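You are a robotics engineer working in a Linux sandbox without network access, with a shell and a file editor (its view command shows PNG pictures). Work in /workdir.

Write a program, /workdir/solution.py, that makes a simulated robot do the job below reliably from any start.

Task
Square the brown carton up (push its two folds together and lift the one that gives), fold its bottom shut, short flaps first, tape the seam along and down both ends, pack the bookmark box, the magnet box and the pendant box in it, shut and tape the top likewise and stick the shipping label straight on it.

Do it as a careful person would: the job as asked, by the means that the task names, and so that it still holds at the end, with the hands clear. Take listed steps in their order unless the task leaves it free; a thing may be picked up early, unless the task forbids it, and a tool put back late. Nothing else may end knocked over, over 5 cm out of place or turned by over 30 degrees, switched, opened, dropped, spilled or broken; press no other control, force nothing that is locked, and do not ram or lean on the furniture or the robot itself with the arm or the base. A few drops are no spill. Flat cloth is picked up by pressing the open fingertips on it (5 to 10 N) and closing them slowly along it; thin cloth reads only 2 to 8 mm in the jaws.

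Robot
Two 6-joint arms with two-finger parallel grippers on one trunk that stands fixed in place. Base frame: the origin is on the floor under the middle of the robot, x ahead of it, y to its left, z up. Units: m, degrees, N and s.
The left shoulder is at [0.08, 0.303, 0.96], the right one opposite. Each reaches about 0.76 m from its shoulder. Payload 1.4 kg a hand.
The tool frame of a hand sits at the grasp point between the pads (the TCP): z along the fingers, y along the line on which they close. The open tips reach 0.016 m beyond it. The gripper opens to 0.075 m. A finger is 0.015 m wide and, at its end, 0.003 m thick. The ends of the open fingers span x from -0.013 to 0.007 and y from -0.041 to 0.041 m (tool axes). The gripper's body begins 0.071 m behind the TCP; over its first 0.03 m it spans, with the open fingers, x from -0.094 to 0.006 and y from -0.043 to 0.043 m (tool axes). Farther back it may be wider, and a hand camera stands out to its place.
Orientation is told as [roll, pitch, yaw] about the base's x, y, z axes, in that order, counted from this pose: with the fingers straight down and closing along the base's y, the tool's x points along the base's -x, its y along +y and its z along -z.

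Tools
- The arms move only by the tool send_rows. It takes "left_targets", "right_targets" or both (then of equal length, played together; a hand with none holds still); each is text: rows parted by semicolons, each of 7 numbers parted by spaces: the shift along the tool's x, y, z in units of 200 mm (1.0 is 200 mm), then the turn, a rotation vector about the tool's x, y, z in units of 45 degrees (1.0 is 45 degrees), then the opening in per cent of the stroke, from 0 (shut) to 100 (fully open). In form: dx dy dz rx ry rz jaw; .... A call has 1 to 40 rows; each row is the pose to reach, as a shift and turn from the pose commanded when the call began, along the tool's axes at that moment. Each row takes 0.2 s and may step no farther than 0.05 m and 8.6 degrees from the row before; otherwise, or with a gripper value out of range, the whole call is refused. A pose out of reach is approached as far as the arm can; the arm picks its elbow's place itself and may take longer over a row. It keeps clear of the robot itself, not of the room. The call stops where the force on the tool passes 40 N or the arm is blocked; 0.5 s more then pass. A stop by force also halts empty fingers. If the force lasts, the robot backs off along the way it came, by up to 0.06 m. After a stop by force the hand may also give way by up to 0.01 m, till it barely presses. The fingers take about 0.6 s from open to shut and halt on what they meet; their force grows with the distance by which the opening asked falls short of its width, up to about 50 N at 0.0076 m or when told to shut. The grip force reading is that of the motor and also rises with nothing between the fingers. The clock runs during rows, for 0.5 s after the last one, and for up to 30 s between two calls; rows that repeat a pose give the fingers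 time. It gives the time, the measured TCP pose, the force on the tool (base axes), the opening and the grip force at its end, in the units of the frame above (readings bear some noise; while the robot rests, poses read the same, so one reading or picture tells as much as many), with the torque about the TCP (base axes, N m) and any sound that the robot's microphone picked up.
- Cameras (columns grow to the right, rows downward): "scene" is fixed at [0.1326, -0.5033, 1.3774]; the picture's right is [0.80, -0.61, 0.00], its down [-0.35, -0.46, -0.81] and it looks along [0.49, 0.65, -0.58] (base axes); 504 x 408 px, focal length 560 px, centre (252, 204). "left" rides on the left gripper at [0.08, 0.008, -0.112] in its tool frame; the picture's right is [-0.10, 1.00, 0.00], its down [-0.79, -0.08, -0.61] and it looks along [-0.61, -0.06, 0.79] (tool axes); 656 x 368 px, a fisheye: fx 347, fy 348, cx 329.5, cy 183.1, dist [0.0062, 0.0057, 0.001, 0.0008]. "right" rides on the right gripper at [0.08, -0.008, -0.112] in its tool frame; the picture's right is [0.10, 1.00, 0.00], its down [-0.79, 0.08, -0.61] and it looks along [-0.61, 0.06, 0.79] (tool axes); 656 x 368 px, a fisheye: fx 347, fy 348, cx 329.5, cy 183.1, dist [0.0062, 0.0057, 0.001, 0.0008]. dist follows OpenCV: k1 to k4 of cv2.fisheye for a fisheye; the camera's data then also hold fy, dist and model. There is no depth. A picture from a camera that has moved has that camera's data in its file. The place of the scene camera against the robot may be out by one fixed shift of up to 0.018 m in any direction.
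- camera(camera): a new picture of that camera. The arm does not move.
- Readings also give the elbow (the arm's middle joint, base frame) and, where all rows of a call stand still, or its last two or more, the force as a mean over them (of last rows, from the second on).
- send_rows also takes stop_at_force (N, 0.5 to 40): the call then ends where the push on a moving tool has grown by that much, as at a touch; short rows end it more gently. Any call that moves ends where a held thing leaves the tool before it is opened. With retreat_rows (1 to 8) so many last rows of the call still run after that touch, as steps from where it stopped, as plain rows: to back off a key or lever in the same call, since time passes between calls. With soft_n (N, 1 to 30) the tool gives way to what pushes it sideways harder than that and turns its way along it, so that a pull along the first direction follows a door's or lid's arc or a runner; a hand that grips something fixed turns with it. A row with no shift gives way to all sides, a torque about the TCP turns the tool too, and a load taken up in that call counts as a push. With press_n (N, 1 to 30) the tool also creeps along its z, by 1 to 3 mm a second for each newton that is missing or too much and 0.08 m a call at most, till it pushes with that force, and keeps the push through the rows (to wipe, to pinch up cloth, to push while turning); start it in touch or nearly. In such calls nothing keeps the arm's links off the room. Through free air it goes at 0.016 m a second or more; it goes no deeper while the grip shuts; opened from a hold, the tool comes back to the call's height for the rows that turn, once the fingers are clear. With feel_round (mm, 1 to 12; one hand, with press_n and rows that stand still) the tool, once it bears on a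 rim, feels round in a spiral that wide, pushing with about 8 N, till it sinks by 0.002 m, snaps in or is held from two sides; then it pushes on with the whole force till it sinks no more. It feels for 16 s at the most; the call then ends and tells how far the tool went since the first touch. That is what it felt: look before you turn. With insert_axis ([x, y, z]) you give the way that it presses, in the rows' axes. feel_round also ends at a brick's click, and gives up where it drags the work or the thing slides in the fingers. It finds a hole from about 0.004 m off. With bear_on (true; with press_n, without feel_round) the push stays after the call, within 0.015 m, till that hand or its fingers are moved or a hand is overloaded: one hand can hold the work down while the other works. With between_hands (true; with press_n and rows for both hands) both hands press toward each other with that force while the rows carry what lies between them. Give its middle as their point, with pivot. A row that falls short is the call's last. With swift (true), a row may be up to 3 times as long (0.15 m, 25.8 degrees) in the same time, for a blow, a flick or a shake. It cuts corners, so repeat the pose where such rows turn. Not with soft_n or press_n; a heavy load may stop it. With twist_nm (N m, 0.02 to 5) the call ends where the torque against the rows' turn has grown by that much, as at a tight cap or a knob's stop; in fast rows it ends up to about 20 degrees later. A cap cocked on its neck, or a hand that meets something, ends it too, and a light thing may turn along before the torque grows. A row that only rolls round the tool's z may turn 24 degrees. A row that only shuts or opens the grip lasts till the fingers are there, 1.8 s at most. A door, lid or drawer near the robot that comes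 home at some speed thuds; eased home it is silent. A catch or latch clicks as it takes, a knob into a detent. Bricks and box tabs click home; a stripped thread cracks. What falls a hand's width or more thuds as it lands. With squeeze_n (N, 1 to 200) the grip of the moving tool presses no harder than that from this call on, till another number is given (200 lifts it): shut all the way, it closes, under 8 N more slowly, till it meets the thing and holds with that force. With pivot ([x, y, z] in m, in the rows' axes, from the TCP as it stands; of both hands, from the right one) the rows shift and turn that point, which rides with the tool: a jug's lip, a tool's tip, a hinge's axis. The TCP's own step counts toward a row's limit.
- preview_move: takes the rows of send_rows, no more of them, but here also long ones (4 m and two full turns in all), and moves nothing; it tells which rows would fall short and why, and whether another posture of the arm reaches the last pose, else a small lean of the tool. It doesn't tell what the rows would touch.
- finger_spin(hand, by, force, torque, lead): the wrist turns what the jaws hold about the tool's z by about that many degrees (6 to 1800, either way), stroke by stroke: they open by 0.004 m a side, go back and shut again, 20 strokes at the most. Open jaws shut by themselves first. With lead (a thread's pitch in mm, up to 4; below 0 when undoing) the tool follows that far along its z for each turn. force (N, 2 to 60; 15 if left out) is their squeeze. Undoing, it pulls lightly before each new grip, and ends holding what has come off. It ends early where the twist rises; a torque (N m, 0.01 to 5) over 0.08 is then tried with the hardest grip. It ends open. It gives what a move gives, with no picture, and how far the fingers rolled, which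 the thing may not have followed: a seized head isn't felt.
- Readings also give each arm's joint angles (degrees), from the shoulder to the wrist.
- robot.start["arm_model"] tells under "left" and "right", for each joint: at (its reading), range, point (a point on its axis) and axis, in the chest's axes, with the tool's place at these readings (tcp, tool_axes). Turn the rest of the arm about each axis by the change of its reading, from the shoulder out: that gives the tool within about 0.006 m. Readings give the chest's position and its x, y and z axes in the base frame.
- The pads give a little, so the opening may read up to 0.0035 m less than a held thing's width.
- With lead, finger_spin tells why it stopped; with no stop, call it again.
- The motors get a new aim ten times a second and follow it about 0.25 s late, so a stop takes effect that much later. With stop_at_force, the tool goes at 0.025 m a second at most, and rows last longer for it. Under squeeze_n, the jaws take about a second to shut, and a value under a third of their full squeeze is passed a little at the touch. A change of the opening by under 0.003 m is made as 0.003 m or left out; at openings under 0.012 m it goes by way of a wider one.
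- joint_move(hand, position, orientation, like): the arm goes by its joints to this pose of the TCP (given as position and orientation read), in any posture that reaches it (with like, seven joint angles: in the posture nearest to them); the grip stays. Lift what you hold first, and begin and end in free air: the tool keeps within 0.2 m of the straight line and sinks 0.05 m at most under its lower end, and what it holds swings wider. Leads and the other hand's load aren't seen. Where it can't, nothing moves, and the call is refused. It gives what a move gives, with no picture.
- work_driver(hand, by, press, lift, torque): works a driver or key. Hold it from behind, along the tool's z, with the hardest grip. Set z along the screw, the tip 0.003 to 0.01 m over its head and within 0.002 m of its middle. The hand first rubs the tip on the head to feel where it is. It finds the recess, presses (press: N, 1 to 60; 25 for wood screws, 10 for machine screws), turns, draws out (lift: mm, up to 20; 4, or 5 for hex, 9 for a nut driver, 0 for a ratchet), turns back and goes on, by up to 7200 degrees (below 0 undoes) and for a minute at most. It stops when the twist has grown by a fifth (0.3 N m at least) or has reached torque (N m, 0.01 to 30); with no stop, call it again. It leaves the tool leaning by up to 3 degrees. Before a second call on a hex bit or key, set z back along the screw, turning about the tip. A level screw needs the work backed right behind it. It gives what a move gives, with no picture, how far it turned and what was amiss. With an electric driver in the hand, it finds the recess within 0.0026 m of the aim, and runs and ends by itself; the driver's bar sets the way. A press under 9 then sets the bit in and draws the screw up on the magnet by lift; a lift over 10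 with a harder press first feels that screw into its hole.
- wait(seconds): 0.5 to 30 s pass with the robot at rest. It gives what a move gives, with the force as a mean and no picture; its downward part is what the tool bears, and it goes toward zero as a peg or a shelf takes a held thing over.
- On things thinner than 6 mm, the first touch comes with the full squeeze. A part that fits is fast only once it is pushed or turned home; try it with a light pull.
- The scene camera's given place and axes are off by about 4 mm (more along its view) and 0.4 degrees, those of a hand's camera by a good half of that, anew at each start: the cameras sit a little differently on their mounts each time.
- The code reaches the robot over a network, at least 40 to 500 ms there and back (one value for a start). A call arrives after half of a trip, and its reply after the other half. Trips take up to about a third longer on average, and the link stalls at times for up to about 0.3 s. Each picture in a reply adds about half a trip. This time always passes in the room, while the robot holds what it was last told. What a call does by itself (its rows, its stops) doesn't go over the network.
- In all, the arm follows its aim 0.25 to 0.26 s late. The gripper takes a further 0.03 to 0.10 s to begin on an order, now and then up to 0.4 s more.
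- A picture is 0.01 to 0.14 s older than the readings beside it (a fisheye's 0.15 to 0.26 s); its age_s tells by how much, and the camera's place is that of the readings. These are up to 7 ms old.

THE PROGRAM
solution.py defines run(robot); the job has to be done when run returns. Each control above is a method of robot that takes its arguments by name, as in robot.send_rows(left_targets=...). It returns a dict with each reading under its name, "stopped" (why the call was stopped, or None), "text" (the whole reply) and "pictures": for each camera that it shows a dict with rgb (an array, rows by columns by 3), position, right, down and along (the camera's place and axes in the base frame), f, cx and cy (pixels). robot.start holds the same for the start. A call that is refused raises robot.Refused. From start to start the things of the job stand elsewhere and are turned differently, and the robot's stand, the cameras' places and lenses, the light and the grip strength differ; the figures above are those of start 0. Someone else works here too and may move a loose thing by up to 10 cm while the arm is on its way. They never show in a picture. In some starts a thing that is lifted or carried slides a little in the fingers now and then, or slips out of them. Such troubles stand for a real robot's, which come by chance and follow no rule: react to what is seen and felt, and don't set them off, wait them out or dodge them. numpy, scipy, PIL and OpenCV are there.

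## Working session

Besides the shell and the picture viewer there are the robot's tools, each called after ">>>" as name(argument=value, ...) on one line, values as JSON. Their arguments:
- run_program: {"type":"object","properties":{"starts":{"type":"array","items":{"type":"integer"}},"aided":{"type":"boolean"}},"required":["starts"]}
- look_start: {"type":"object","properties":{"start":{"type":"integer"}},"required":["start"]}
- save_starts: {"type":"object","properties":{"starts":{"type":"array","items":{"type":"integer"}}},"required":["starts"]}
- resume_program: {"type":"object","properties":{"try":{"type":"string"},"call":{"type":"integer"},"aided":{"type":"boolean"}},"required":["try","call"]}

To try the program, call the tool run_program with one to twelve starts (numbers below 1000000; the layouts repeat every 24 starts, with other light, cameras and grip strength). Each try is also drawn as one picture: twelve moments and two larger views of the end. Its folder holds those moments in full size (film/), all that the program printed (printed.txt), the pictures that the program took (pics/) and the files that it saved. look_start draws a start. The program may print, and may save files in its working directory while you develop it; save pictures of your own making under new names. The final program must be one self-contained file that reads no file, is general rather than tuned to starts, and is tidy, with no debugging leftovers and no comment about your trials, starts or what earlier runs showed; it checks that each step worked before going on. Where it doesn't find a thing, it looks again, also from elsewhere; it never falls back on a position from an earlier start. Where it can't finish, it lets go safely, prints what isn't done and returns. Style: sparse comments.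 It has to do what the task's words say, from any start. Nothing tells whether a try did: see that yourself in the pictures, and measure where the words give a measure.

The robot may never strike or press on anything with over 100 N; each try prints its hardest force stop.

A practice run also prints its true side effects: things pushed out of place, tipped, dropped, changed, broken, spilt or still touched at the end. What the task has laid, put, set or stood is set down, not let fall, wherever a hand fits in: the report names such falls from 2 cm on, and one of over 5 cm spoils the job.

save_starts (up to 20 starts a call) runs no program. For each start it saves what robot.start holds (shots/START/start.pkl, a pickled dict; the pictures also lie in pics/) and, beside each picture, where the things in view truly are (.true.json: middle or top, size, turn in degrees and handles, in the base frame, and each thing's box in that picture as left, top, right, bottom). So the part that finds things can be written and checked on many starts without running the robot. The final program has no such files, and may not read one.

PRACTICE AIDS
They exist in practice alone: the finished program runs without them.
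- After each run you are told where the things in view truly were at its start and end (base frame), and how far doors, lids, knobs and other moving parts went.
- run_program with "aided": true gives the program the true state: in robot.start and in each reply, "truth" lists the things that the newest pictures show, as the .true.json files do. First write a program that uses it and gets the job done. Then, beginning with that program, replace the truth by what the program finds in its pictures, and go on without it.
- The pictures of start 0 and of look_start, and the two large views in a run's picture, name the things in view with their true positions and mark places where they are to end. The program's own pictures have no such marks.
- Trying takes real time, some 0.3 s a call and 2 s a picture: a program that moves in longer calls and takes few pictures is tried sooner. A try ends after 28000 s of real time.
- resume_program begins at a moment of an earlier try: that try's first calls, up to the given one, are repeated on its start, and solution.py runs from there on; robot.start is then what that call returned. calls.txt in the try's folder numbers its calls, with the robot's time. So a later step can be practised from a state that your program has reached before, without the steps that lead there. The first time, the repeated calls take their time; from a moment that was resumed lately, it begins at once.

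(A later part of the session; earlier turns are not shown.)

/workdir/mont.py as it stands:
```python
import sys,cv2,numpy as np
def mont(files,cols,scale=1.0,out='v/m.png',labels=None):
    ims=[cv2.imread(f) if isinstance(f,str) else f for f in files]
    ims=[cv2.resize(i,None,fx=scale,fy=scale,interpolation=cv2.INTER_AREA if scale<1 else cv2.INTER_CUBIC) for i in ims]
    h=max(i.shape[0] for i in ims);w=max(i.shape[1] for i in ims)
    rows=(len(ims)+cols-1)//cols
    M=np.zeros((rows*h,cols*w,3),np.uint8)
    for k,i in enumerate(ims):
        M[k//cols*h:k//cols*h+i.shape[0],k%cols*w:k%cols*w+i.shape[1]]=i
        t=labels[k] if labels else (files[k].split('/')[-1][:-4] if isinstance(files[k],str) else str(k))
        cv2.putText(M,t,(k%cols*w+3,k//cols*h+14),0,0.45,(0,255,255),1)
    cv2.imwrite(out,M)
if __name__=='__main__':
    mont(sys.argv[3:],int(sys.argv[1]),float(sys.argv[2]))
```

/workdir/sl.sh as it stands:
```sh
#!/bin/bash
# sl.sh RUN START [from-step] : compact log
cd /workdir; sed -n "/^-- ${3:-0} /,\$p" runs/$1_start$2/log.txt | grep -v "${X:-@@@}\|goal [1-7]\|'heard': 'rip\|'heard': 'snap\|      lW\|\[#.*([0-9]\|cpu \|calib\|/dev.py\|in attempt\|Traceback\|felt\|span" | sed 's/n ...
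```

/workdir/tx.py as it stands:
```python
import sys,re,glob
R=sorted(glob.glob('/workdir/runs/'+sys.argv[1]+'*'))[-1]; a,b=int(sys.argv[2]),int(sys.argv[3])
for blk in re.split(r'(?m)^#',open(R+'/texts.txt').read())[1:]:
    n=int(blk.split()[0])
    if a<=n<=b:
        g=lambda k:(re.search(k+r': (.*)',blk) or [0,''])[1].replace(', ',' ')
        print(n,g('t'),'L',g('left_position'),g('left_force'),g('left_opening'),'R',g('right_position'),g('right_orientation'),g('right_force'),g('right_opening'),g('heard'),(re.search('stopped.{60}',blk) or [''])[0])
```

>>> run_program(starts=[32,39,58,43,48,49,52,53], aided=true)

```text
start 32: the program ran to its end; ended at 1269 s after 635 calls; force stops 0; side effects: none; picture: runs/083_start32/film.png
truly, at the start (base frame, m): brown carton middle [0.376, -0.109, 0.742], turned -71.0 degrees; bookmark box middle [0.515, 0.172, 0.751], turned -111.0 degrees; brown carton inside top [0.333, -0.123, 0.818], turned -71.0 degrees; magnet box middle [0.349, 0.135, 0.755], turned 18.0 degrees; pendant box middle [0.585, -0.11, 0.757], turned -163.0 degrees; shipping label middle [0.641, 0.085, 0.815], turned -63.0 degrees; brown carton left bottom flap middle [0.284, -0.103, 0.748], turned to 0.0 degrees (shut 90.0, open 0.0); brown carton front bottom flap middle [0.292, -0.138, 0.742], turned to 0.0 degrees (shut 90.0, open 0.0); brown carton left wall middle [0.364, -0.075, 0.748], turned to 2.0 degrees (shut 90.0, open 0.0); brown carton left top flap middle [0.444, -0.048, 0.748], turned to 0.0 degrees (shut 90.0, open 0.0); brown carton back bottom flap middle [0.341, -0.279, 0.751], turned to 0.0 degrees (shut 90.0, open 0.0); brown carton back wall middle [0.425, -0.25, 0.751], turned to 178.0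 degrees (shut 90.0, open 0.0); brown carton front top flap middle [0.46, -0.079, 0.742], turned to 0.0 degrees (shut 90.0, open 0.0); brown carton right bottom flap middle [0.356, -0.311, 0.744], turned to -0.0 degrees (shut 90.0, open 0.0); brown carton right wall middle [0.436, -0.284, 0.744], turned to 2.0 degrees (shut 90.0, open 0.0); brown carton back top flap middle [0.509, -0.221, 0.751], turned to 0.0 degrees (shut 90.0, open 0.0)
truly, at the end (base frame, m): brown carton middle [0.476, -0.178, 0.792], turned -83.0 degrees; shipping label middle [0.383, -0.191, 0.845], turned -172.0 degrees; brown carton right top flap middle [0.407, -0.263, 0.839], turned to 90.0 degrees (shut 90.0, open 0.0); brown carton back top flap middle [0.362, -0.197, 0.843], turned to 90.3 degrees (shut 90.0, open 0.0); brown carton front top flap middle [0.438, -0.183, 0.843], turned to 90.2 degrees (shut 90.0, open 0.0); brown carton right wall middle [0.413, -0.301, 0.792], turned to 87.6 degrees (shut 90.0, open 0.0); brown carton back wall middle [0.324, -0.202, 0.792], turned to 92.4 degrees (shut 90.0, open 0.0); brown carton left top flap middle [0.393, -0.117, 0.839], turned to 90.0 degrees (shut 90.0, open 0.0); brown carton left wall middle [0.387, -0.079, 0.792], turned to 87.6 degrees (shut 90.0, open 0.0); red tape gun middle [0.505, -0.517, 0.769], turned -5.0 degrees; label feeder middle [0.665, 0.097, 0.777], turned -62.0 degrees
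truly, parts that move: brown carton left bottom flap turns from 90 (shut) to 0 (open) degrees: 0 at the start, 0 to 146.1 on the way, 89.7 at the end; brown carton front bottom flap turns from 90 (shut) to 0 (open) degrees: 0 at the start, 0 to 90.3 on the way, 90 at the end; brown carton left wall turns from 90 (shut) to 0 (open) degrees: 2 at the start, 2 to 135 on the way, 87.6 at the end; brown carton left top flap turns from 90 (shut) to 0 (open) degrees: 0 at the start, 0 to 145.9 on the way, 90 at the end; brown carton back bottom flap turns from 90 (shut) to 0 (open) degrees: 0 at the start, 0 to 90.3 on the way, 90 at the end; brown carton back wall turns from 90 (shut) to 0 (open) degrees: 178 at the start, 45 to 178 on the way, 92.4 at the end; brown carton front top flap turns from 90 (shut) to 0 (open) degrees: 0 at the start, -0.3 to 90.3 on the way, 90.2 at the end; brown carton right bottom flap turns from 90 (shut) to 0 (open) degrees: -0 at the start, -0 to 144.4 on the way, 89.7 at the end

start 39: the program ran to its end; ended at 1130 s after 655 calls; force stops 0; side effects: none; picture: runs/083_start39/film.png
truly, at the start (base frame, m): brown carton middle [0.369, -0.098, 0.742], turned -69.0 degrees; bookmark box middle [0.422, 0.183, 0.751], turned -93.0 degrees; brown carton inside top [0.327, -0.113, 0.818], turned -69.0 degrees; magnet box middle [0.28, 0.183, 0.755], turned 173.0 degrees; pendant box middle [0.547, 0.006, 0.757], turned 54.0 degrees; shipping label middle [0.525, 0.185, 0.815], turned -85.0 degrees; brown carton left bottom flap middle [0.277, -0.095, 0.748], turned to 0.0 degrees (shut 90.0, open 0.0); brown carton front bottom flap middle [0.286, -0.129, 0.742], turned to 0.0 degrees (shut 90.0, open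 0.0); brown carton left wall middle [0.357, -0.065, 0.748], turned to 2.0 degrees (shut 90.0, open 0.0); brown carton left top flap middle [0.436, -0.035, 0.748], turned to 0.0 degrees (shut 90.0, open 0.0); label feeder middle [0.551, 0.188, 0.777], turned -85.0 degrees; brown carton front top flap middle [0.452, -0.066, 0.742], turned to 0.0 degrees (shut 90.0, open 0.0); brown carton back bottom flap middle [0.339, -0.269, 0.751], turned to 0.0 degrees (shut 90.0, open 0.0); brown carton back wall middle [0.422, -0.238, 0.751], turned to 178.0 degrees (shut 90.0, open 0.0); brown carton right bottom flap middle [0.355, -0.301, 0.744], turned to -0.0 degrees (shut 90.0, open 0.0); brown carton right wall middle [0.435, -0.271, 0.744], turned to 2.0 degrees (shut 90.0, open 0.0)
truly, at the end (base frame, m): brown carton middle [0.5, -0.142, 0.792], turned -92.0 degrees; bookmark box middle [0.467, -0.106, 0.772], turned -91.0 degrees; shipping label middle [0.525, 0.185, 0.815], turned -85.0 degrees; brown carton back top flap middle [0.37, -0.14, 0.874], turned to 37.5 degrees (shut 90.0, open 0.0); brown carton left top flap middle [0.426, -0.066, 0.843], turned to 84.7 degrees (shut 90.0, open 0.0); brown carton right top flap middle [0.421, -0.214, 0.841], turned to 87.1 degrees (shut 90.0, open 0.0); brown carton left wall middle [0.426, -0.028, 0.793], turned to 89.2 degrees (shut 90.0, open 0.0); brown carton right wall middle [0.42, -0.252, 0.793], turned to 89.2 degrees (shut 90.0, open 0.0); brown carton back wall middle [0.347, -0.139, 0.793], turned to 90.8 degrees (shut 90.0, open 0.0); brown carton front top flap middle [0.49, -0.141, 0.88], turned to 15.9 degrees (shut 90.0, open 0.0); red tape gun middle [0.385, -0.51, 0.769], turned 38.0 degrees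; label feeder middle [0.551, 0.188, 0.777], turned -85.0 degrees
truly, parts that move: brown carton left bottom flap turns from 90 (shut) to 0 (open) degrees: 0 at the start, 0 to 146.1 on the way, 89.7 at the end; brown carton front bottom flap turns from 90 (shut) to 0 (open) degrees: 0 at the start, 0 to 90.3 on the way, 90.2 at the end; brown carton left wall turns from 90 (shut) to 0 (open) degrees: 2 at the start, 2 to 135 on the way, 89.2 at the end; brown carton left top flap turns from 90 (shut) to 0 (open) degrees: 0 at the start, -1 to 134.6 on the way, 84.7 at the end; brown carton front top flap turns from 90 (shut) to 0 (open) degrees: 0 at the start, 0 to 35.7 on the way, 15.9 at the end; brown carton back bottom flap turns from 90 (shut) to 0 (open) degrees: 0 at the start, 0 to 90.3 on the way, 90.2 at the end; brown carton back wall turns from 90 (shut) to 0 (open) degrees: 178 at the start, 45 to 178 on the way, 90.8 at the end; brown carton right bottom flap turns from 90 (shut) to 0 (open) degrees: -0 at the start, -0 to 142.8 on the way, 89.6 at the end

start 58: the program ran to its end; ended at 1095 s after 609 calls; force stops 0; side effects: none; picture: runs/083_start58/film.png
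truly, at the start (base frame, m): brown carton middle [0.495, -0.102, 0.742], turned -81.0 degrees; bookmark box middle [0.375, 0.253, 0.751], turned 161.0 degrees; brown carton inside top [0.451, -0.109, 0.818], turned -81.0 degrees; magnet box middle [0.38, 0.098, 0.755], turned -7.0 degrees; pendant box middle [0.673, -0.086, 0.757], turned -177.0 degrees; shipping label middle [0.54, 0.227, 0.815], turned -113.0 degrees; label feeder middle [0.564, 0.217, 0.777], turned -113.0 degrees; brown carton left bottom flap middle [0.405, -0.081, 0.748], turned to 0.0 degrees (shut 90.0, open 0.0); brown carton left wall middle [0.489, -0.067, 0.748], turned to 2.0 degrees (shut 90.0, open 0.0); brown carton front bottom flap middle [0.407, -0.116, 0.742], turned to 0.0 degrees (shut 90.0, open 0.0); brown carton left top flap middle [0.573, -0.053, 0.748], turned to 0.0 degrees (shut 90.0, open 0.0); brown carton right bottom flap middle [0.442, -0.298, 0.744], turned to -0.0 degrees (shut 90.0, open 0.0); red tape gun middle [0.507, -0.419, 0.769], turned -7.0 degrees; brown carton back bottom flap middle [0.432, -0.264, 0.751], turned to 0.0 degrees (shut 90.0, open 0.0); brown carton front top flap middle [0.583, -0.087, 0.742], turned to 0.0 degrees (shut 90.0, open 0.0); brown carton back wall middle [0.52, -0.25, 0.751], turned to 178.0 degrees (shut 90.0, open 0.0)
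truly, at the end (base frame, m): brown carton middle [0.492, -0.136, 0.792], turned -95.0 degrees; shipping label middle [0.392, -0.138, 0.845], turned 176.0 degrees; brown carton right top flap middle [0.408, -0.205, 0.839], turned to 90.0 degrees (shut 90.0, open 0.0); brown carton back top flap middle [0.377, -0.132, 0.843], turned to 90.3 degrees (shut 90.0, open 0.0); brown carton right wall middle [0.406, -0.244, 0.792], turned to 88.0 degrees (shut 90.0, open 0.0); brown carton front top flap middle [0.454, -0.133, 0.843], turned to 90.2 degrees (shut 90.0, open 0.0); brown carton back wall middle [0.339, -0.128, 0.792], turned to 92.0 degrees (shut 90.0, open 0.0); brown carton left top flap middle [0.423, -0.059, 0.839], turned to 90.0 degrees (shut 90.0, open 0.0); label feeder middle [0.564, 0.217, 0.777], turned -113.0 degrees; red tape gun middle [0.508, -0.419, 0.769], turned -5.0 degrees; brown carton left wall middle [0.424, -0.021, 0.792], turned to 88.0 degrees (shut 90.0, open 0.0)
truly, parts that move: brown carton left bottom flap turns from 90 (shut) to 0 (open) degrees: 0 at the start, 0 to 140.2 on the way, 89.7 at the end; brown carton left wall turns from 90 (shut) to 0 (open) degrees: 2 at the start, 2 to 135 on the way, 88 at the end; brown carton front bottom flap turns from 90 (shut) to 0 (open) degrees: 0 at the start, -0.1 to 90.3 on the way, 90.2 at the end; brown carton left top flap turns from 90 (shut) to 0 (open) degrees: 0 at the start, 0 to 141.2 on the way, 90 at the end; brown carton right bottom flap turns from 90 (shut) to 0 (open) degrees: -0 at the start, -0 to 141.4 on the way, 89.7 at the end; brown carton back bottom flap turns from 90 (shut) to 0 (open) degrees: 0 at the start, -0.6 to 90.3 on the way, 90.2 at the end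; brown carton front top flap turns from 90 (shut) to 0 (open) degrees: 0 at the start, -0.2 to 90.3 on the way, 90.2 at the end; brown carton back wall turns from 90 (shut) to 0 (open) degrees: 178 at the start, 45 to 178 on the way, 92 at the end

start 43: the program ran to its end; ended at 1169 s after 609 calls; force stops 0; side effects: none; picture: runs/083_start43/film.png
truly, at the start (base frame, m): brown carton middle [0.435, -0.005, 0.742], turned -90.0 degrees; bookmark box middle [0.498, 0.222, 0.751], turned 97.0 degrees; brown carton inside top [0.39, -0.005, 0.818], turned -90.0 degrees; magnet box middle [0.325, 0.236, 0.755], turned -41.0 degrees; pendant box middle [0.606, 0.106, 0.757], turned 83.0 degrees; shipping label middle [0.585, 0.21, 0.815], turned -90.0 degrees; brown carton back bottom flap middle [0.346, -0.155, 0.751], turned to 0.0 degrees (shut 90.0, open 0.0); brown carton front bottom flap middle [0.346, -0.005, 0.742], turned to 0.0 degrees (shut 90.0, open 0.0); brown carton left bottom flap middle [0.35, 0.03, 0.748], turned to 0.0 degrees (shut 90.0, open 0.0); brown carton right bottom flap middle [0.35, -0.19, 0.744], turned to -0.0 degrees (shut 90.0, open 0.0); brown carton back wall middle [0.435, -0.155, 0.751], turned to 178.0 degrees (shut 90.0, open 0.0); brown carton left wall middle [0.435, 0.03, 0.748], turned to 2.0 degrees (shut 90.0, open 0.0); brown carton right wall middle [0.435, -0.19, 0.744], turned to 2.0 degrees (shut 90.0, open 0.0); brown carton back top flap middle [0.524, -0.155, 0.751], turned to 0.0 degrees (shut 90.0, open 0.0); brown carton front top flap middle [0.524, -0.005, 0.742], turned to 0.0 degrees (shut 90.0, open 0.0); brown carton left top flap middle [0.52, 0.03, 0.748], turned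 to 0.0 degrees (shut 90.0, open 0.0)
truly, at the end (base frame, m): brown carton middle [0.492, -0.14, 0.792], turned -94.0 degrees; shipping label middle [0.386, -0.138, 0.845], turned 177.0 degrees; brown carton right top flap middle [0.409, -0.211, 0.839], turned to 90.0 degrees (shut 90.0, open 0.0); brown carton back top flap middle [0.377, -0.137, 0.843], turned to 90.3 degrees (shut 90.0, open 0.0); brown carton right wall middle [0.408, -0.249, 0.792], turned to 88.0 degrees (shut 90.0, open 0.0); brown carton front top flap middle [0.454, -0.138, 0.843], turned to 90.2 degrees (shut 90.0, open 0.0); brown carton back wall middle [0.339, -0.135, 0.792], turned to 92.0 degrees (shut 90.0, open 0.0); brown carton left top flap middle [0.422, -0.064, 0.839], turned to 90.0 degrees (shut 90.0, open 0.0); red tape gun middle [0.482, -0.418, 0.769], turned 2.0 degrees; brown carton left wall middle [0.423, -0.026, 0.792], turned to 88.0 degrees (shut 90.0, open 0.0); label feeder middle [0.611, 0.21, 0.777], turned -90.0 degrees
truly, parts that move: brown carton back bottom flap turns from 90 (shut) to 0 (open) degrees: 0 at the start, 0 to 90.3 on the way, 90.2 at the end; brown carton front bottom flap turns from 90 (shut) to 0 (open) degrees: 0 at the start, 0 to 90.3 on the way, 90.2 at the end; brown carton left bottom flap turns from 90 (shut) to 0 (open) degrees: 0 at the start, 0 to 145.3 on the way, 89.7 at the end; brown carton right bottom flap turns from 90 (shut) to 0 (open) degrees: -0 at the start, -0 to 142.1 on the way, 89.8 at the end; brown carton back wall turns from 90 (shut) to 0 (open) degrees: 178 at the start, 45 to 178 on the way, 92 at the end; brown carton left wall turns from 90 (shut) to 0 (open) degrees: 2 at the start, 2 to 135 on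 the way, 88 at the end; brown carton right wall turns from 90 (shut) to 0 (open) degrees: 2 at the start, 2 to 135 on the way, 88 at the end; brown carton back top flap turns from 90 (shut) to 0 (open) degrees: 0 at the start, 0 to 90.3 on the way, 90.3 at the end

start 48: the program ran to its end; ended at 1437 s after 813 calls; force stops 0; side effects: none; picture: runs/083_start48/film.png
truly, at the start (base frame, m): brown carton middle [0.449, 0.169, 0.742], turned -68.0 degrees; bookmark box middle [0.506, 0.342, 0.751], turned -5.0 degrees; brown carton inside top [0.408, 0.152, 0.818], turned -68.0 degrees; magnet box middle [0.456, 0.446, 0.755], turned 106.0 degrees; pendant box middle [0.677, 0.143, 0.757], turned -54.0 degrees; shipping label middle [0.638, 0.317, 0.815], turned -88.0 degrees; brown carton back bottom flap middle [0.424, -0.004, 0.751], turned to 0.0 degrees (shut 90.0, open 0.0); brown carton front bottom flap middle [0.367, 0.135, 0.742], turned to 0.0 degrees (shut 90.0, open 0.0); brown carton left bottom flap middle [0.357, 0.169, 0.748], turned to 0.0 degrees (shut 90.0, open 0.0); brown carton left wall middle [0.436, 0.201, 0.748], turned to 2.0 degrees (shut 90.0, open 0.0); brown carton back wall middle [0.506, 0.03, 0.751], turned to 178.0 degrees (shut 90.0, open 0.0); brown carton left top flap middle [0.514, 0.234, 0.748], turned to 0.0 degrees (shut 90.0, open 0.0); brown carton front top flap middle [0.531, 0.203, 0.742], turned to 0.0 degrees (shut 90.0, open 0.0); brown carton back top flap middle [0.588, 0.064, 0.751], turned to 0.0 degrees (shut 90.0, open 0.0); label feeder middle [0.664, 0.318, 0.777], turned -88.0 degrees
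truly, at the end (base frame, m): brown carton middle [0.518, -0.119, 0.792], turned -90.0 degrees; shipping label middle [0.414, -0.131, 0.845], turned -178.0 degrees; brown carton right top flap middle [0.44, -0.194, 0.839], turned to 90.0 degrees (shut 90.0, open 0.0); brown carton back top flap middle [0.403, -0.122, 0.843], turned to 90.3 degrees (shut 90.0, open 0.0); brown carton right wall middle [0.441, -0.232, 0.792], turned to 88.5 degrees (shut 90.0, open 0.0); brown carton front top flap middle [0.48, -0.118, 0.843], turned to 90.2 degrees (shut 90.0, open 0.0); brown carton back wall middle [0.365, -0.121, 0.792], turned to 91.5 degrees (shut 90.0, open 0.0); brown carton left top flap middle [0.443, -0.046, 0.839], turned to 90.0 degrees (shut 90.0, open 0.0); brown carton left wall middle [0.442, -0.008, 0.792], turned to 88.5 degrees (shut 90.0, open 0.0); label feeder middle [0.664, 0.318, 0.777], turned -88.0 degrees; red tape gun middle [0.644, -0.361, 0.769], turned 4.0 degrees
truly, parts that move: brown carton back bottom flap turns from 90 (shut) to 0 (open) degrees: 0 at the start, 0 to 90.3 on the way, 90.2 at the end; brown carton front bottom flap turns from 90 (shut) to 0 (open) degrees: 0 at the start, 0 to 90.3 on the way, 90 at the end; brown carton left bottom flap turns from 90 (shut) to 0 (open) degrees: 0 at the start, 0 to 140 on the way, 89.7 at the end; brown carton left wall turns from 90 (shut) to 0 (open) degrees: 2 at the start, 2 to 135 on the way, 88.5 at the end; brown carton back wall turns from 90 (shut) to 0 (open) degrees: 178 at the start, 45 to 178 on the way, 91.5 at the end; brown carton left top flap turns from 90 (shut) to 0 (open) degrees: 0 at the start, 0 to 140.3 on the way, 90 at the end; brown carton front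 top flap turns from 90 (shut) to 0 (open) degrees: 0 at the start, -0.5 to 90.3 on the way, 90.2 at the end; brown carton back top flap turns from 90 (shut) to 0 (open) degrees: 0 at the start, 0 to 90.3 on the way, 90.3 at the end

start 49: the program ran to its end; ended at 304 s after 185 calls; force stops 0; side effects: none; picture: runs/083_start49/film.png
truly, at the start (base frame, m): brown carton middle [0.359, -0.075, 0.742], turned -83.0 degrees; bookmark box middle [0.398, 0.344, 0.751], turned 74.0 degrees; brown carton inside top [0.315, -0.081, 0.818], turned -83.0 degrees; magnet box middle [0.403, 0.149, 0.755], turned -177.0 degrees; pendant box middle [0.579, -0.071, 0.757], turned 59.0 degrees; shipping label middle [0.54, 0.128, 0.815], turned -110.0 degrees; brown carton left bottom flap middle [0.27, -0.051, 0.748], turned to 0.0 degrees (shut 90.0, open 0.0); brown carton front bottom flap middle [0.271, -0.087, 0.742], turned to 0.0 degrees (shut 90.0, open 0.0); brown carton left wall middle [0.354, -0.04, 0.748], turned to 2.0 degrees (shut 90.0, open 0.0); label feeder middle [0.564, 0.119, 0.777], turned -110.0 degrees; brown carton left top flap middle [0.439, -0.03, 0.748], turned to 0.0 degrees (shut 90.0, open 0.0); brown carton back bottom flap middle [0.29, -0.235, 0.751], turned to 0.0 degrees (shut 90.0, open 0.0); brown carton back wall middle [0.378, -0.224, 0.751], turned to 178.0 degrees (shut 90.0, open 0.0); brown carton front top flap middle [0.447, -0.064, 0.742], turned to 0.0 degrees (shut 90.0, open 0.0); brown carton right bottom flap middle [0.298, -0.27, 0.744], turned to -0.0 degrees (shut 90.0, open 0.0); brown carton right wall middle [0.383, -0.259, 0.744], turned to 2.0 degrees (shut 90.0, open 0.0)
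truly, at the end (base frame, m): brown carton middle [0.389, -0.144, 0.742], turned -125.0 degrees; bookmark box middle [0.398, 0.344, 0.751], turned 74.0 degrees; magnet box middle [0.403, 0.149, 0.755], turned -177.0 degrees; pendant box middle [0.333, -0.405, 0.757], turned -3.0 degrees; shipping label middle [0.54, 0.128, 0.815], turned -110.0 degrees; brown carton back bottom flap middle [0.313, -0.097, 0.895], turned to 0.1 degrees (shut 90.0, open 0.0); brown carton left bottom flap middle [0.382, -0.005, 0.819], turned to 0.0 degrees (shut 90.0, open 0.0); brown carton back wall middle [0.386, -0.148, 0.895], turned to 91.9 degrees (shut 90.0, open 0.0); brown carton left wall middle [0.451, -0.054, 0.819], turned to 88.1 degrees (shut 90.0, open 0.0); brown carton right bottom flap middle [0.254, -0.189, 0.818], turned to 0.0 degrees (shut 90.0, open 0.0); brown carton right wall middle [0.323, -0.238, 0.819], turned to 88.1 degrees (shut 90.0, open 0.0); brown carton back top flap middle [0.459, -0.199, 0.895], turned to 0.1 degrees (shut 90.0, open 0.0); brown carton left top flap middle [0.521, -0.103, 0.819], turned to -0.0 degrees (shut 90.0, open 0.0); brown carton front bottom flap middle [0.316, -0.093, 0.742], turned to 0.9 degrees (shut 90.0, open 0.0); brown carton right top flap middle [0.393, -0.286, 0.818], turned to -0.0 degrees (shut 90.0, open 0.0); label feeder middle [0.564, 0.119, 0.777], turned -110.0 degrees
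truly, parts that move: brown carton left bottom flap turns from 90 (shut) to 0 (open) degrees: 0 at the start, 0 to 0 on the way, 0 at the end; brown carton front bottom flap turns from 90 (shut) to 0 (open) degrees: 0 at the start, 0 to 0.9 on the way, 0.9 at the end; brown carton left wall turns from 90 (shut) to 0 (open) degrees: 2 at the start, 2 to 135 on the way, 88.1 at the end; brown carton left top flap turns from 90 (shut) to 0 (open) degrees: 0 at the start, 0 to 0 on the way, -0 at the end; brown carton back bottom flap turns from 90 (shut) to 0 (open) degrees: 0 at the start, 0 to 0.1 on the way, 0.1 at the end; brown carton back wall turns from 90 (shut) to 0 (open) degrees: 178 at the start, 45 to 178 on the way, 91.9 at the end; brown carton front top flap turns from 90 (shut) to 0 (open) degrees: 0 at the start, 0 to 1.3 on the way, 1.3 at the end; brown carton right bottom flap turns from 90 (shut) to 0 (open) degrees: -0 at the start, -0 to -0 on the way, 0 at the end

start 52: the program ran to its end; ended at 1308 s after 636 calls; force stops 0; side effects: none; picture: runs/083_start52/film.png
truly, at the start (base frame, m): bookmark box middle [0.491, 0.227, 0.751], turned 0.0 degrees; brown carton inside top [0.464, -0.071, 0.818], turned -113.0 degrees; magnet box middle [0.386, 0.135, 0.755], turned -134.0 degrees; pendant box middle [0.547, 0.106, 0.757], turned 30.0 degrees; shipping label middle [0.649, 0.19, 0.815], turned -75.0 degrees; brown carton back bottom flap middle [0.366, -0.193, 0.751], turned to 0.0 degrees (shut 90.0, open 0.0); brown carton right bottom flap middle [0.356, -0.227, 0.744], turned to -0.0 degrees (shut 90.0, open 0.0); brown carton front bottom flap middle [0.424, -0.054, 0.742], turned to 0.0 degrees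 (shut 90.0, open 0.0); brown carton left bottom flap middle [0.441, -0.024, 0.748], turned to 0.0 degrees (shut 90.0, open 0.0); brown carton back wall middle [0.448, -0.227, 0.751], turned to 178.0 degrees (shut 90.0, open 0.0); brown carton right wall middle [0.434, -0.26, 0.744], turned to 2.0 degrees (shut 90.0, open 0.0); brown carton left wall middle [0.519, -0.056, 0.748], turned to 2.0 degrees (shut 90.0, open 0.0); brown carton back top flap middle [0.53, -0.261, 0.751], turned to 0.0 degrees (shut 90.0, open 0.0); brown carton right top flap middle [0.513, -0.292, 0.744], turned to -0.0 degrees (shut 90.0, open 0.0); brown carton front top flap middle [0.587, -0.123, 0.742], turned to 0.0 degrees (shut 90.0, open 0.0); brown carton left top flap middle [0.597, -0.089, 0.748], turned to 0.0 degrees (shut 90.0, open 0.0)
truly, at the end (base frame, m): brown carton middle [0.515, -0.118, 0.792], turned -90.0 degrees; shipping label middle [0.649, 0.19, 0.815], turned -75.0 degrees; brown carton right wall middle [0.439, -0.232, 0.792], turned to 88.8 degrees (shut 90.0, open 0.0); brown carton right top flap middle [0.438, -0.193, 0.839], turned to 90.0 degrees (shut 90.0, open 0.0); red tape gun middle [0.587, -0.391, 0.769], turned 21.0 degrees; brown carton back top flap middle [0.4, -0.121, 0.843], turned to 90.3 degrees (shut 90.0, open 0.0); brown carton back wall middle [0.362, -0.121, 0.792], turned to 91.2 degrees (shut 90.0, open 0.0); brown carton front top flap middle [0.477, -0.118, 0.843], turned to 90.3 degrees (shut 90.0, open 0.0); brown carton back bottom flap middle [0.4, -0.121, 0.742], turned to 90.0 degrees (shut 90.0, open 0.0); brown carton left wall middle [0.438, -0.008, 0.792], turned to 88.8 degrees (shut 90.0, open 0.0); brown carton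 left top flap middle [0.439, -0.046, 0.839], turned to 90.0 degrees (shut 90.0, open 0.0); label feeder middle [0.674, 0.197, 0.777], turned -75.0 degrees
truly, parts that move: brown carton back bottom flap turns from 90 (shut) to 0 (open) degrees: 0 at the start, 0 to 90.3 on the way, 90 at the end; brown carton right bottom flap turns from 90 (shut) to 0 (open) degrees: -0 at the start, -0 to 139.7 on the way, 89.7 at the end; brown carton front bottom flap turns from 90 (shut) to 0 (open) degrees: 0 at the start, -0.1 to 90.3 on the way, 90.2 at the end; brown carton left bottom flap turns from 90 (shut) to 0 (open) degrees: 0 at the start, 0 to 138 on the way, 89.7 at the end; brown carton back wall turns from 90 (shut) to 0 (open) degrees: 178 at the start, 45 to 178 on the way, 91.2 at the end; brown carton right wall turns from 90 (shut) to 0 (open) degrees: 2 at the start, 2 to 135 on the way, 88.8 at the end; brown carton left wall turns from 90 (shut) to 0 (open) degrees: 2 at the start, 2 to 135 on the way, 88.8 at the end; brown carton back top flap turns from 90 (shut) to 0 (open) degrees: 0 at the start, 0 to 90.3 on the way, 90.3 at the end

start 53: the program ran to its end; ended at 1221 s after 589 calls; force stops 0; side effects: none; picture: runs/083_start53/film.png
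truly, at the start (base frame, m): bookmark box middle [0.465, 0.306, 0.751], turned -47.0 degrees; brown carton inside top [0.474, 0.053, 0.818], turned -123.0 degrees; magnet box middle [0.335, 0.264, 0.755], turned 115.0 degrees; pendant box middle [0.671, 0.118, 0.757], turned 124.0 degrees; shipping label middle [0.643, 0.242, 0.815], turned -87.0 degrees; brown carton left bottom flap middle [0.46, 0.104, 0.748], turned to 0.0 degrees (shut 90.0, open 0.0); brown carton front bottom flap middle [0.437, 0.077, 0.742], turned to 0.0 degrees (shut 90.0, open 0.0); label feeder middle [0.669, 0.243, 0.777], turned -87.0 degrees; red tape gun middle [0.571, -0.381, 0.769], turned -1.0 degrees; brown carton left wall middle [0.531, 0.058, 0.748], turned to 2.0 degrees (shut 90.0, open 0.0); brown carton right top flap middle [0.481, -0.173, 0.744], turned to -0.0 degrees (shut 90.0, open 0.0); brown carton right wall middle [0.41, -0.127, 0.744], turned to 2.0 degrees (shut 90.0, open 0.0); brown carton right bottom flap middle [0.339, -0.08, 0.744], turned to -0.0 degrees (shut 90.0, open 0.0); brown carton back top flap middle [0.503, -0.146, 0.751], turned to 0.0 degrees (shut 90.0, open 0.0); brown carton back wall middle [0.429, -0.097, 0.751], turned to 178.0 degrees (shut 90.0, open 0.0); brown carton back bottom flap middle [0.355, -0.048, 0.751], turned to 0.0 degrees (shut 90.0, open 0.0)
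truly, at the end (base frame, m): brown carton middle [0.513, -0.128, 0.792], turned -91.0 degrees; shipping label middle [0.411, -0.131, 0.845], turned -179.0 degrees; brown carton right top flap middle [0.435, -0.202, 0.839], turned to 90.0 degrees (shut 90.0, open 0.0); brown carton back top flap middle [0.398, -0.129, 0.843], turned to 90.3 degrees (shut 90.0, open 0.0); brown carton right wall middle [0.435, -0.24, 0.792], turned to 89.2 degrees (shut 90.0, open 0.0); brown carton front top flap middle [0.475, -0.128, 0.843], turned to 90.2 degrees (shut 90.0, open 0.0); brown carton back wall middle [0.36, -0.129, 0.792], turned to 90.8 degrees (shut 90.0, open 0.0); brown carton left top flap middle [0.438, -0.055, 0.839], turned to 90.0 degrees (shut 90.0, open 0.0); red tape gun middle [0.565, -0.381, 0.769], turned 0.0 degrees; brown carton left wall middle [0.438, -0.017, 0.792], turned to 89.2 degrees (shut 90.0, open 0.0); label feeder middle [0.669, 0.243, 0.777], turned -87.0 degrees
truly, parts that move: brown carton left bottom flap turns from 90 (shut) to 0 (open) degrees: 0 at the start, 0 to 142.1 on the way, 89.7 at the end; brown carton front bottom flap turns from 90 (shut) to 0 (open) degrees: 0 at the start, 0 to 90.3 on the way, 90.2 at the end; brown carton left wall turns from 90 (shut) to 0 (open) degrees: 2 at the start, 2 to 135 on the way, 89.2 at the end; brown carton right top flap turns from 90 (shut) to 0 (open) degrees: -0 at the start, -0 to 137.6 on the way, 90 at the end; brown carton right wall turns from 90 (shut) to 0 (open) degrees: 2 at the start, 2 to 135 on the way, 89.2 at the end; brown carton right bottom flap turns from 90 (shut) to 0 (open) degrees: -0 at the start, -0 to 139.2 on the way, 89.7 at the end; brown carton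 back top flap turns from 90 (shut) to 0 (open) degrees: 0 at the start, 0 to 90.3 on the way, 90.3 at the end; brown carton back wall turns from 90 (shut) to 0 (open) degrees: 178 at the start, 45 to 178 on the way, 90.8 at the end
```

```bash
cd /workdir; X="fit \|box \|inside\|tape " T=14 ./sl.sh 083 49 2; echo; X="fit \|box \|inside\|tape " T=25 ./sl.sh 083 52 12; echo;  X="fit \|box \|tape " T=60 ./sl.sh 083 39 7
```

```text
 carton true-in-frame [ 3. 2. 79.] yaw 0.5 z-axis [-0. 0. 1.] lW=92 gun -3 -1 0.5
== 2 done at call 164, 270 s
-- 3 standing it bottom up 22:35:16
 pitches [30, 30, 30, 28, 25, 20, 20, 20]
 carton true-in-frame [ 13. 16. 160.] yaw -14.0 z-axis [ 0.5 -0.31 0.81] lW=118 gun -3 -1 0.5
 merit 0.53
 merit 1.31
 carton true-in-frame [ 9. -21. 79.] yaw -0.6 z-axis [0. 0. 1.] lW=88 gun -3 -1 0.5
 File "/workdir/src/m_job.py", line 213, in stand_up
 File "/workdir/src/m_job.py", line 195, in hinge
 File "/workdir/src/m_job.py", line 192, in eased
dev.Failed: the carton stands out of reach
[#184 304s] END | l p=[0.349 0.01 0.975] e=[ 1. -1. 2.] F=[-0.3 0.8 0.8] o=0.0 | r p=[ 0.168 -0.198 0.997] e=[-1. 0. -1.] F=[ 1.1 -0.2 0.2] o=0.0
 carton true-in-frame [ 6. 5. 79.] yaw 0.5 z-axis [0. 0. 1.] lW=88 gun -3 -1 0.5

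[#616 1282s] drag | l p=[0.367 0.278 1.033] e=[-0. -0. -2.] F=[1. 0.2 0.4] o=0.0 | r p=[ 0.377 -0.531 0.789] e=[-1. -0. -1.] F=[ 1.3 -0.3 -1.6] o=0.0
 File "/workdir/src/m_job.py", line 515, in <lambda>
 File "/workdir/src/l_gun.py", line 75, in turn_gun
 File "/workdir/src/l_gun.py", line 92, in drag_gun
 File "/workdir/src/l_gun.py", line 27, in locate_gun
 File "/workdir/src/j_place.py", line 179, in inspect
 File "/workdir/src/j_place.py", line 152, in seek
[#635 1306s] END | l p=[0.367 0.278 1.033] e=[-0. -0. -2.] F=[ 0.6 0. -0.7] o=0.0 | r p=[ 0.315 -0.435 0.898] e=[-2. -0. -2.] F=[ 1.2 0.6 -0.4] o=0.0
 carton true-in-frame [-2. 1. 52.] yaw 0.7 z-axis [-1. -0. 0.] kb=90 kt=90 fb=90 ft=90 lb=90 lt=90 lW=89 rb=90 rt=90 | gun -187 -136 -166.0

[#351 672s] seat | r p=[ 0.466 -0.137 0.784] e=[-1. 1. 3.] F=[-0.5 0.1 0.9] o=44.1
 inside bookmark 0.67
 carton true-in-frame [ 0. 1. 52.] yaw -1.8 z-axis [-1. 0.02 0. ] kb=90 fb=90 lb=90 lW=89 rb=90 gun 14 10 2.0
== 7 done at call 358, 681 s
[#383 743s] seat | r p=[ 0.405 -0.124 0.789] e=[-0. 0. 2.] F=[-1.1 -1.5 0.2] o=51.2
 inside magnet 0.38
 carton true-in-frame [16. -5. 52.] yaw -1.5 z-axis [-1. 0.03 0. ] kb=90 fb=90 lb=90 lW=89 rb=90 gun 14 10 2.0
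== 8 done at call 390, 752 s
[#402 788s] seat | r p=[ 0.411 -0.128 0.817] e=[-0. -1. 2.] F=[-1.1 0.1 -0.2] o=52.9
 inside pendant 0.42
 carton true-in-frame [13. -4. 52.] yaw -2.7 z-axis [-1. 0.03 0. ] kb=90 fb=90 lb=90 lW=89 rb=90 | gun 14 10 2.0
== 9 done at call 409, 796 s
-- 10 shutting its top 22:44:03
[#420 839s] short | l p=[ 0.408 -0.042 0.809] e=[ 7. -31. 10.] F=[-1.8 -6.6 9.2] o=0.0 | r p=[ 0.405 -0.193 0.808] e=[ 4. 16. 8.] F=[-0.7 7.5 14.3] o=0.0
 kb=90 kt=2 fb=90 lb=90 lt=135 lW=89 rb=90 rt=144
 pitches [20, 20, 20, 20, 20]
 pitches [20, 20, 20, 20, 20]
 pitches [20, 20, 20, 20, 20]
 pitches [20, 20, 20, 20, 20]
 pitches [20, 20, 20, 20, 20]
 File "/workdir/src/m_job.py", line 513, in <lambda>
 File "/workdir/src/m_job.py", line 310, in shut
dev.Failed: the flaps do not fold down
[#654 1130s] END | l p=[0.293 0.016 0.962] e=[ 1. 1. -0.] F=[-1.4 1. -0.9] o=0.0 | r p=[ 0.285 -0.28 0.957] e=[-1. 2. 1.] F=[ 1.3 0.7 -0.5] o=0.0
 carton true-in-frame [10. -4. 53.] yaw -2.2 z-axis [-1. 0.03 0. ] kb=90 kt=38 fb=90 ft=16 lb=90 lt=85 lW=89 rb=90 rt=87 | gun 14 10 2.0
```

```bash
cd /workdir && sed -n '/^-- 10/,$p' runs/083_start39/log.txt | sed 's/kb=90 //; s/fb=90 //; s/lb=90 //; s/rb=90 //; s/lW=89 //; s/  */ /g' | cut -c1-120 | head -48; echo; sed -n '/^-- 10/,/^== 10/p' runs/083_start43/log.txt | sed 's/kb=90 //; s/fb=90 //; s/lb=90 //; s/rb=90 //; s/lW=8. //; s/  */ /g' | cut -c1-120 | grep goal
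```

```text
-- 10 shutting its top 22:44:03
 fit left [ 7.4 0.8 -0.7 0. -3.4] 0.94
 fit right [-8.5 -3.8 -1.3 0. -1. ] 0.79
[#420 839s] short | l p=[ 0.408 -0.042 0.809] e=[ 7. -31. 10.] F=[-1.8 -6.6 9.2] o=0.0 | r p=[ 0.405 -0.193 0.808] e=[ 4
 kt=2 lt=135 rt=144
 goal 12 F [3. 3.] [14. 13.] kt=8 ft=9 lt=81 rt=87
 goal 25 F [2. 2.] [21. 18.] kt=17 ft=11 lt=82 rt=87
 goal 30 F [2.5 3.1] [23. 21.] kt=21 ft=12 lt=82 rt=87
 goal 30 F [3.9 4.9] [24. 23.] kt=22 ft=13 lt=82 rt=87
 goal 32 F [4.9 6.1] [27. 27.] kt=26 ft=14 lt=82 rt=87
 goal 36 F [5.6 6.8] [32. 29.] kt=31 ft=16 lt=83 rt=87
 goal 38 F [6.1 7.9] [35. 34.] kt=34 ft=21 lt=84 rt=87
 goal 43 F [6.1 8.1] [39. 43.] kt=38 ft=26 lt=85 rt=87
 goal 48 F [6.2 7.4] [44. 45.] kt=42 ft=28 lt=86 rt=87
 goal 53 F [6.5 7.5] [50. 50.] kt=49 ft=32 lt=86 rt=88
 goal 62 F [6.5 7.5] [61. 58.] kt=61 ft=36 lt=87 rt=88
 goal 70 F [6. 7.6] [73. 67.] kt=72 ft=32 lt=88 rt=89
 fit left [ -0.4 -25.8 -10.5 0. -0.5] 1.06
 fit right [-5. 0.9 -0.6 0. -2.9] 1.00
 fit left [ 3.3 1. 0.2 0. -0.9] 1.00
 fit right [-5.1 -0.8 -0.5 0. -3. ] 1.00
 pitches [20, 20, 20, 20, 20]
 fit left [ 2.9 -4. -1.3 0. -1.4] 0.99
 fit right [-6.8 1.6 -0.3 0. -2.5] 1.00
 goal 12 F [3. 3.] [20. 19.] kt=35 ft=17 lt=84 rt=87
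 goal 31 F [2. 2.] [36. 33.] kt=38 ft=21 lt=85 rt=87
 goal 42 F [2. 2.] [43. 39.] kt=44 ft=24 lt=86 rt=87
 goal 48 F [2. 2.] [47. 42.] kt=48 ft=27 lt=86 rt=87
 goal 51 F [2. 2.7] [49. 44.] kt=49 ft=29 lt=86 rt=88
 goal 53 F [2. 3.6] [51. 48.] kt=52 ft=29 lt=87 rt=88
 goal 57 F [2. 4.1] [54. 52.] kt=56 ft=30 lt=87 rt=88
 goal 64 F [2.1 4.6] [61. 60.] kt=64 ft=30 lt=88 rt=88
 goal 72 F [2.2 4.9] [68. 65.] kt=70 ft=30 lt=88 rt=89
 fit left [ -1.4 -32.2 -12.2 0. -0.5] 1.03
 fit right [-6.8 0.1 -0.7 0. -2.9] 0.94
 fit left [ 3.6 2.4 0.1 0. -0.8] 0.98
 fit right [-6.8 -2. -0.6 0. -3.1] 0.97
 pitches [20, 20, 20, 20, 20]
 fit left [ 3.4 -4. -0.3 0. -1.1] 1.00
 fit right [-6.6 3.7 -0.5 0. -3.4] 0.97
 goal 12 F [3. 3.] [20. 19.] kt=37 ft=16 lt=85 rt=87
 goal 31 F [2. 2.] [35. 34.] kt=38 ft=20 lt=85 rt=87
 goal 43 F [2. 2.] [43. 39.] kt=44 ft=24 lt=86 rt=87
 goal 48 F [2. 2.1] [47. 41.] kt=48 ft=26 lt=86 rt=87
 goal 50 F [2. 3.] [49. 45.] kt=49 ft=29 lt=86 rt=88
 goal 54 F [2. 3.4] [52. 50.] kt=55 ft=29 lt=87 rt=88
 goal 62 F [2. 3.6] [59. 56.] kt=62 ft=30 lt=88 rt=88
 goal 68 F [2.2 4.4] [64. 62.] kt=66 ft=30 lt=88 rt=88

 goal 12 F [3. 3.] [13. 13.] kt=7 ft=9 lt=88 rt=87
 goal 25 F [2. 2.] [21. 19.] kt=15 ft=14 lt=88 rt=87
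 goal 31 F [2.4 2.8] [24. 25.] kt=18 ft=19 lt=88 rt=87
 goal 33 F [3.7 3.9] [26. 28.] kt=20 ft=22 lt=88 rt=87
 goal 35 F [4.8 4.6] [28. 33.] kt=23 ft=26 lt=88 rt=87
 goal 37 F [5.8 4.6] [32. 35.] kt=26 ft=27 lt=88 rt=88
 goal 41 F [6.3 4.5] [39. 35.] kt=32 ft=27 lt=88 rt=88
 goal 44 F [6.2 5.2] [41. 38.] kt=34 ft=30 lt=88 rt=88
 goal 47 F [6.4 6. ] [44. 43.] kt=37 ft=34 lt=88 rt=88
 goal 52 F [6.4 6.2] [49. 48.] kt=42 ft=40 lt=88 rt=88
 goal 57 F [6.5 6.5] [54. 54.] kt=47 ft=45 lt=88 rt=88
 goal 66 F [6.5 6.5] [64. 64.] kt=57 ft=56 lt=89 rt=89
 goal 76 F [6.2 6.2] [72. 75.] kt=65 ft=69 lt=89 rt=89
 goal 84 F [6.3 5.7] [78. 84.] kt=70 ft=78 lt=89 rt=89
 goal 90 F [6.9 5.1] [86. 89.] kt=76 ft=83 lt=90 rt=89
```

```bash
cd /workdir && ./sl.sh 083 52 12 | head -20; ls runs/083_start52/pics/ | grep png | sort -n | tail -22 | tr '\n' ' '; ./sl.sh 083 49 2 | head -40
```

```text
-- 12 putting the tape gun back 22:50:54
[#616 1282s] drag | l p=[0.367 0.278 1.033] e=[-0. -0. -2.] F=[1. 0.2 0.4] o=0.0 | r p=[ 0.377 -0.531 0.789] e=[-1. -0. -1.] F=[ 1.3 -0.3 -1.6] o=0.0
 File "/workdir/src/m_job.py", line 515, in <lambda>
 File "/workdir/src/l_gun.py", line 75, in turn_gun
 File "/workdir/src/l_gun.py", line 92, in drag_gun
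 File "/workdir/src/l_gun.py", line 27, in locate_gun
 File "/workdir/src/j_place.py", line 179, in inspect
 File "/workdir/src/j_place.py", line 152, in seek
dev.Failed: the tape gun is not to be seen
[#635 1306s] END | l p=[0.367 0.278 1.033] e=[-0. -0. -2.] F=[ 0.6 0. -0.7] o=0.0 | r p=[ 0.315 -0.435 0.898] e=[-2. -0. -2.] F=[ 1.2 0.6 -0.4] o=0.0
 carton true-in-frame [-2. 1. 52.] yaw 0.7 z-axis [-1. -0. 0.] kb=90 kt=90 fb=90 ft=90 lb=90 lt=90 lW=89 rb=90 rt=90 | gun -187 -136 -166.0
606_right.png 609_right.png 620_right.png 623_right.png 627_right.png 638_right.png 641_right.png 644_right.png 647_right.png 648_scene.png 651_right.png 652_scene.png 655_right.png 662_right.png 665_right.png 668_right.png 669_scene.png 672_right.png 673_scene.png 676_right.png 677_scene.png 678_scene.png -- 2 squaring the carton up 22:33:44
 fit right [-8.8 3.3 -2.3 -1.5 -2.1] 0.90
 fit left [ 9.1 -3.5 1.9 -3.9 -3.5] 0.74
 carton true-in-frame [ 3. 2. 79.] yaw 0.5 z-axis [-0. 0. 1.] lW=92 gun -3 -1 0.5
== 2 done at call 164, 270 s
-- 3 standing it bottom up 22:35:16
 pitches [30, 30, 30, 28, 25, 20, 20, 20]
 carton true-in-frame [ 13. 16. 160.] yaw -14.0 z-axis [ 0.5 -0.31 0.81] lW=118 gun -3 -1 0.5
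 fit right [ 22.1 -127.5 -8.3 39.1 -0. ] 0.19
 fit left [-18.9 -76. -8. 27.3 0. ] 0.35
 merit 0.53
 fit right [ 4.1 -41.6 -35.1 2. 0.6] 0.74
 fit left [ 35.9 -0.5 -35.4 2.6 -0.7] 0.57
 merit 1.31
 carton true-in-frame [ 9. -21. 79.] yaw -0.6 z-axis [0. 0. 1.] lW=88 gun -3 -1 0.5
 fit left [ 7.3 -23.3 0.8 1.8 -4.4] 0.87
 fit right [-9.5 -5. -3.6 1.8 -5.9] 0.77
 File "/workdir/src/m_job.py", line 213, in stand_up
 File "/workdir/src/m_job.py", line 195, in hinge
 File "/workdir/src/m_job.py", line 192, in eased
dev.Failed: the carton stands out of reach
[#184 304s] END | l p=[0.349 0.01 0.975] e=[ 1. -1. 2.] F=[-0.3 0.8 0.8] o=0.0 | r p=[ 0.168 -0.198 0.997] e=[-1. 0. -1.] F=[ 1.1 -0.2 0.2] o=0.0
 carton true-in-frame [ 6. 5. 79.] yaw 0.5 z-axis [0. 0. 1.] lW=88 gun -3 -1 0.5
```

```bash
cd /workdir && P=runs/083_start52/pics; python3 mont.py 3 0.6 $P/638_right.png $P/641_right.png $P/644_right.png $P/647_right.png $P/651_right.png $P/655_right.png; cp v/m.png v/m1.png; ls runs/083_start49/pics | grep png | sort -n | tail -12 | tr '\n' ' '; python3 tx.py 083_start49 166 176
```

```text
173_scene.png 175_scene.png 177_scene.png 186_right.png 189_left.png 190_scene.png 195_scene.png 201_right.png 204_left.png 208_left.png 211_right.png 212_scene.png 166 277.2 L [0.3284 0.0066 0.8267] [-0.9 0.8 0.5] 0.0 R [0.3543 -0.2892 0.8297] [36.3 -28.4 0.1] [-0.1 -0.2 1.2] 0.0  
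167 279.6 L [0.3331 -0.0213 0.8313] [-2.4 9.8 2.2] 0.0 R [0.3542 -0.2627 0.8301] [37.2 -28.5 0.1] [2.0 -7.1 -0.5] 0.0  
168 283.1 L [0.3784 -0.0251 0.9652] [-2.1 3.1 -0.3] 0.0 R [0.3876 -0.2504 0.9538] [40.4 -22.3 -2.2] [-2.5 -0.9 -0.5] 0.0  
170 285.4 L [0.4184 -0.0291 0.9471] [-0.4 0.0 0.4] 0.0 R [0.4236 -0.2468 0.9329] [42.3 -17.0 -3.8] [-0.8 1.0 1.5] 0.0  
171 287.0 L [0.4182 -0.0201 0.9317] [-0.1 0.3 0.9] 0.0 R [0.4266 -0.2551 0.9212] [39.4 -17.8 -3.7] [0.5 0.0 0.4] 0.0  
172 288.5 L [0.4176 0.0158 0.9251] [2.1 -1.6 0.4] 0.0 R [0.43 -0.2905 0.9169] [37.1 -18.7 -3.4] [-2.5 1.5 -1.2] 0.0  
173 290.5 L [0.4176 0.0158 0.9251] [2.4 -0.7 -0.3] 0.0 R [0.3198 -0.3466 1.0056] [1.3 -17.1 -0.1] [1.7 -0.4 -0.4] 0.0  
174 291.6 L [0.4176 0.0158 0.925] [1.8 -2.8 0.0] 0.0 R [0.3196 -0.3465 1.0057] [1.3 -17.1 -0.1] [1.1 -0.5 1.2] 0.0  
176 294.5 L [0.3087 -0.0231 1.0776] [-2.2 2.2 -1.5] 0.0 R [0.3196 -0.3465 1.0057] [1.3 -17.1 -0.1] [0.5 -0.9 0.1] 0.0  
```

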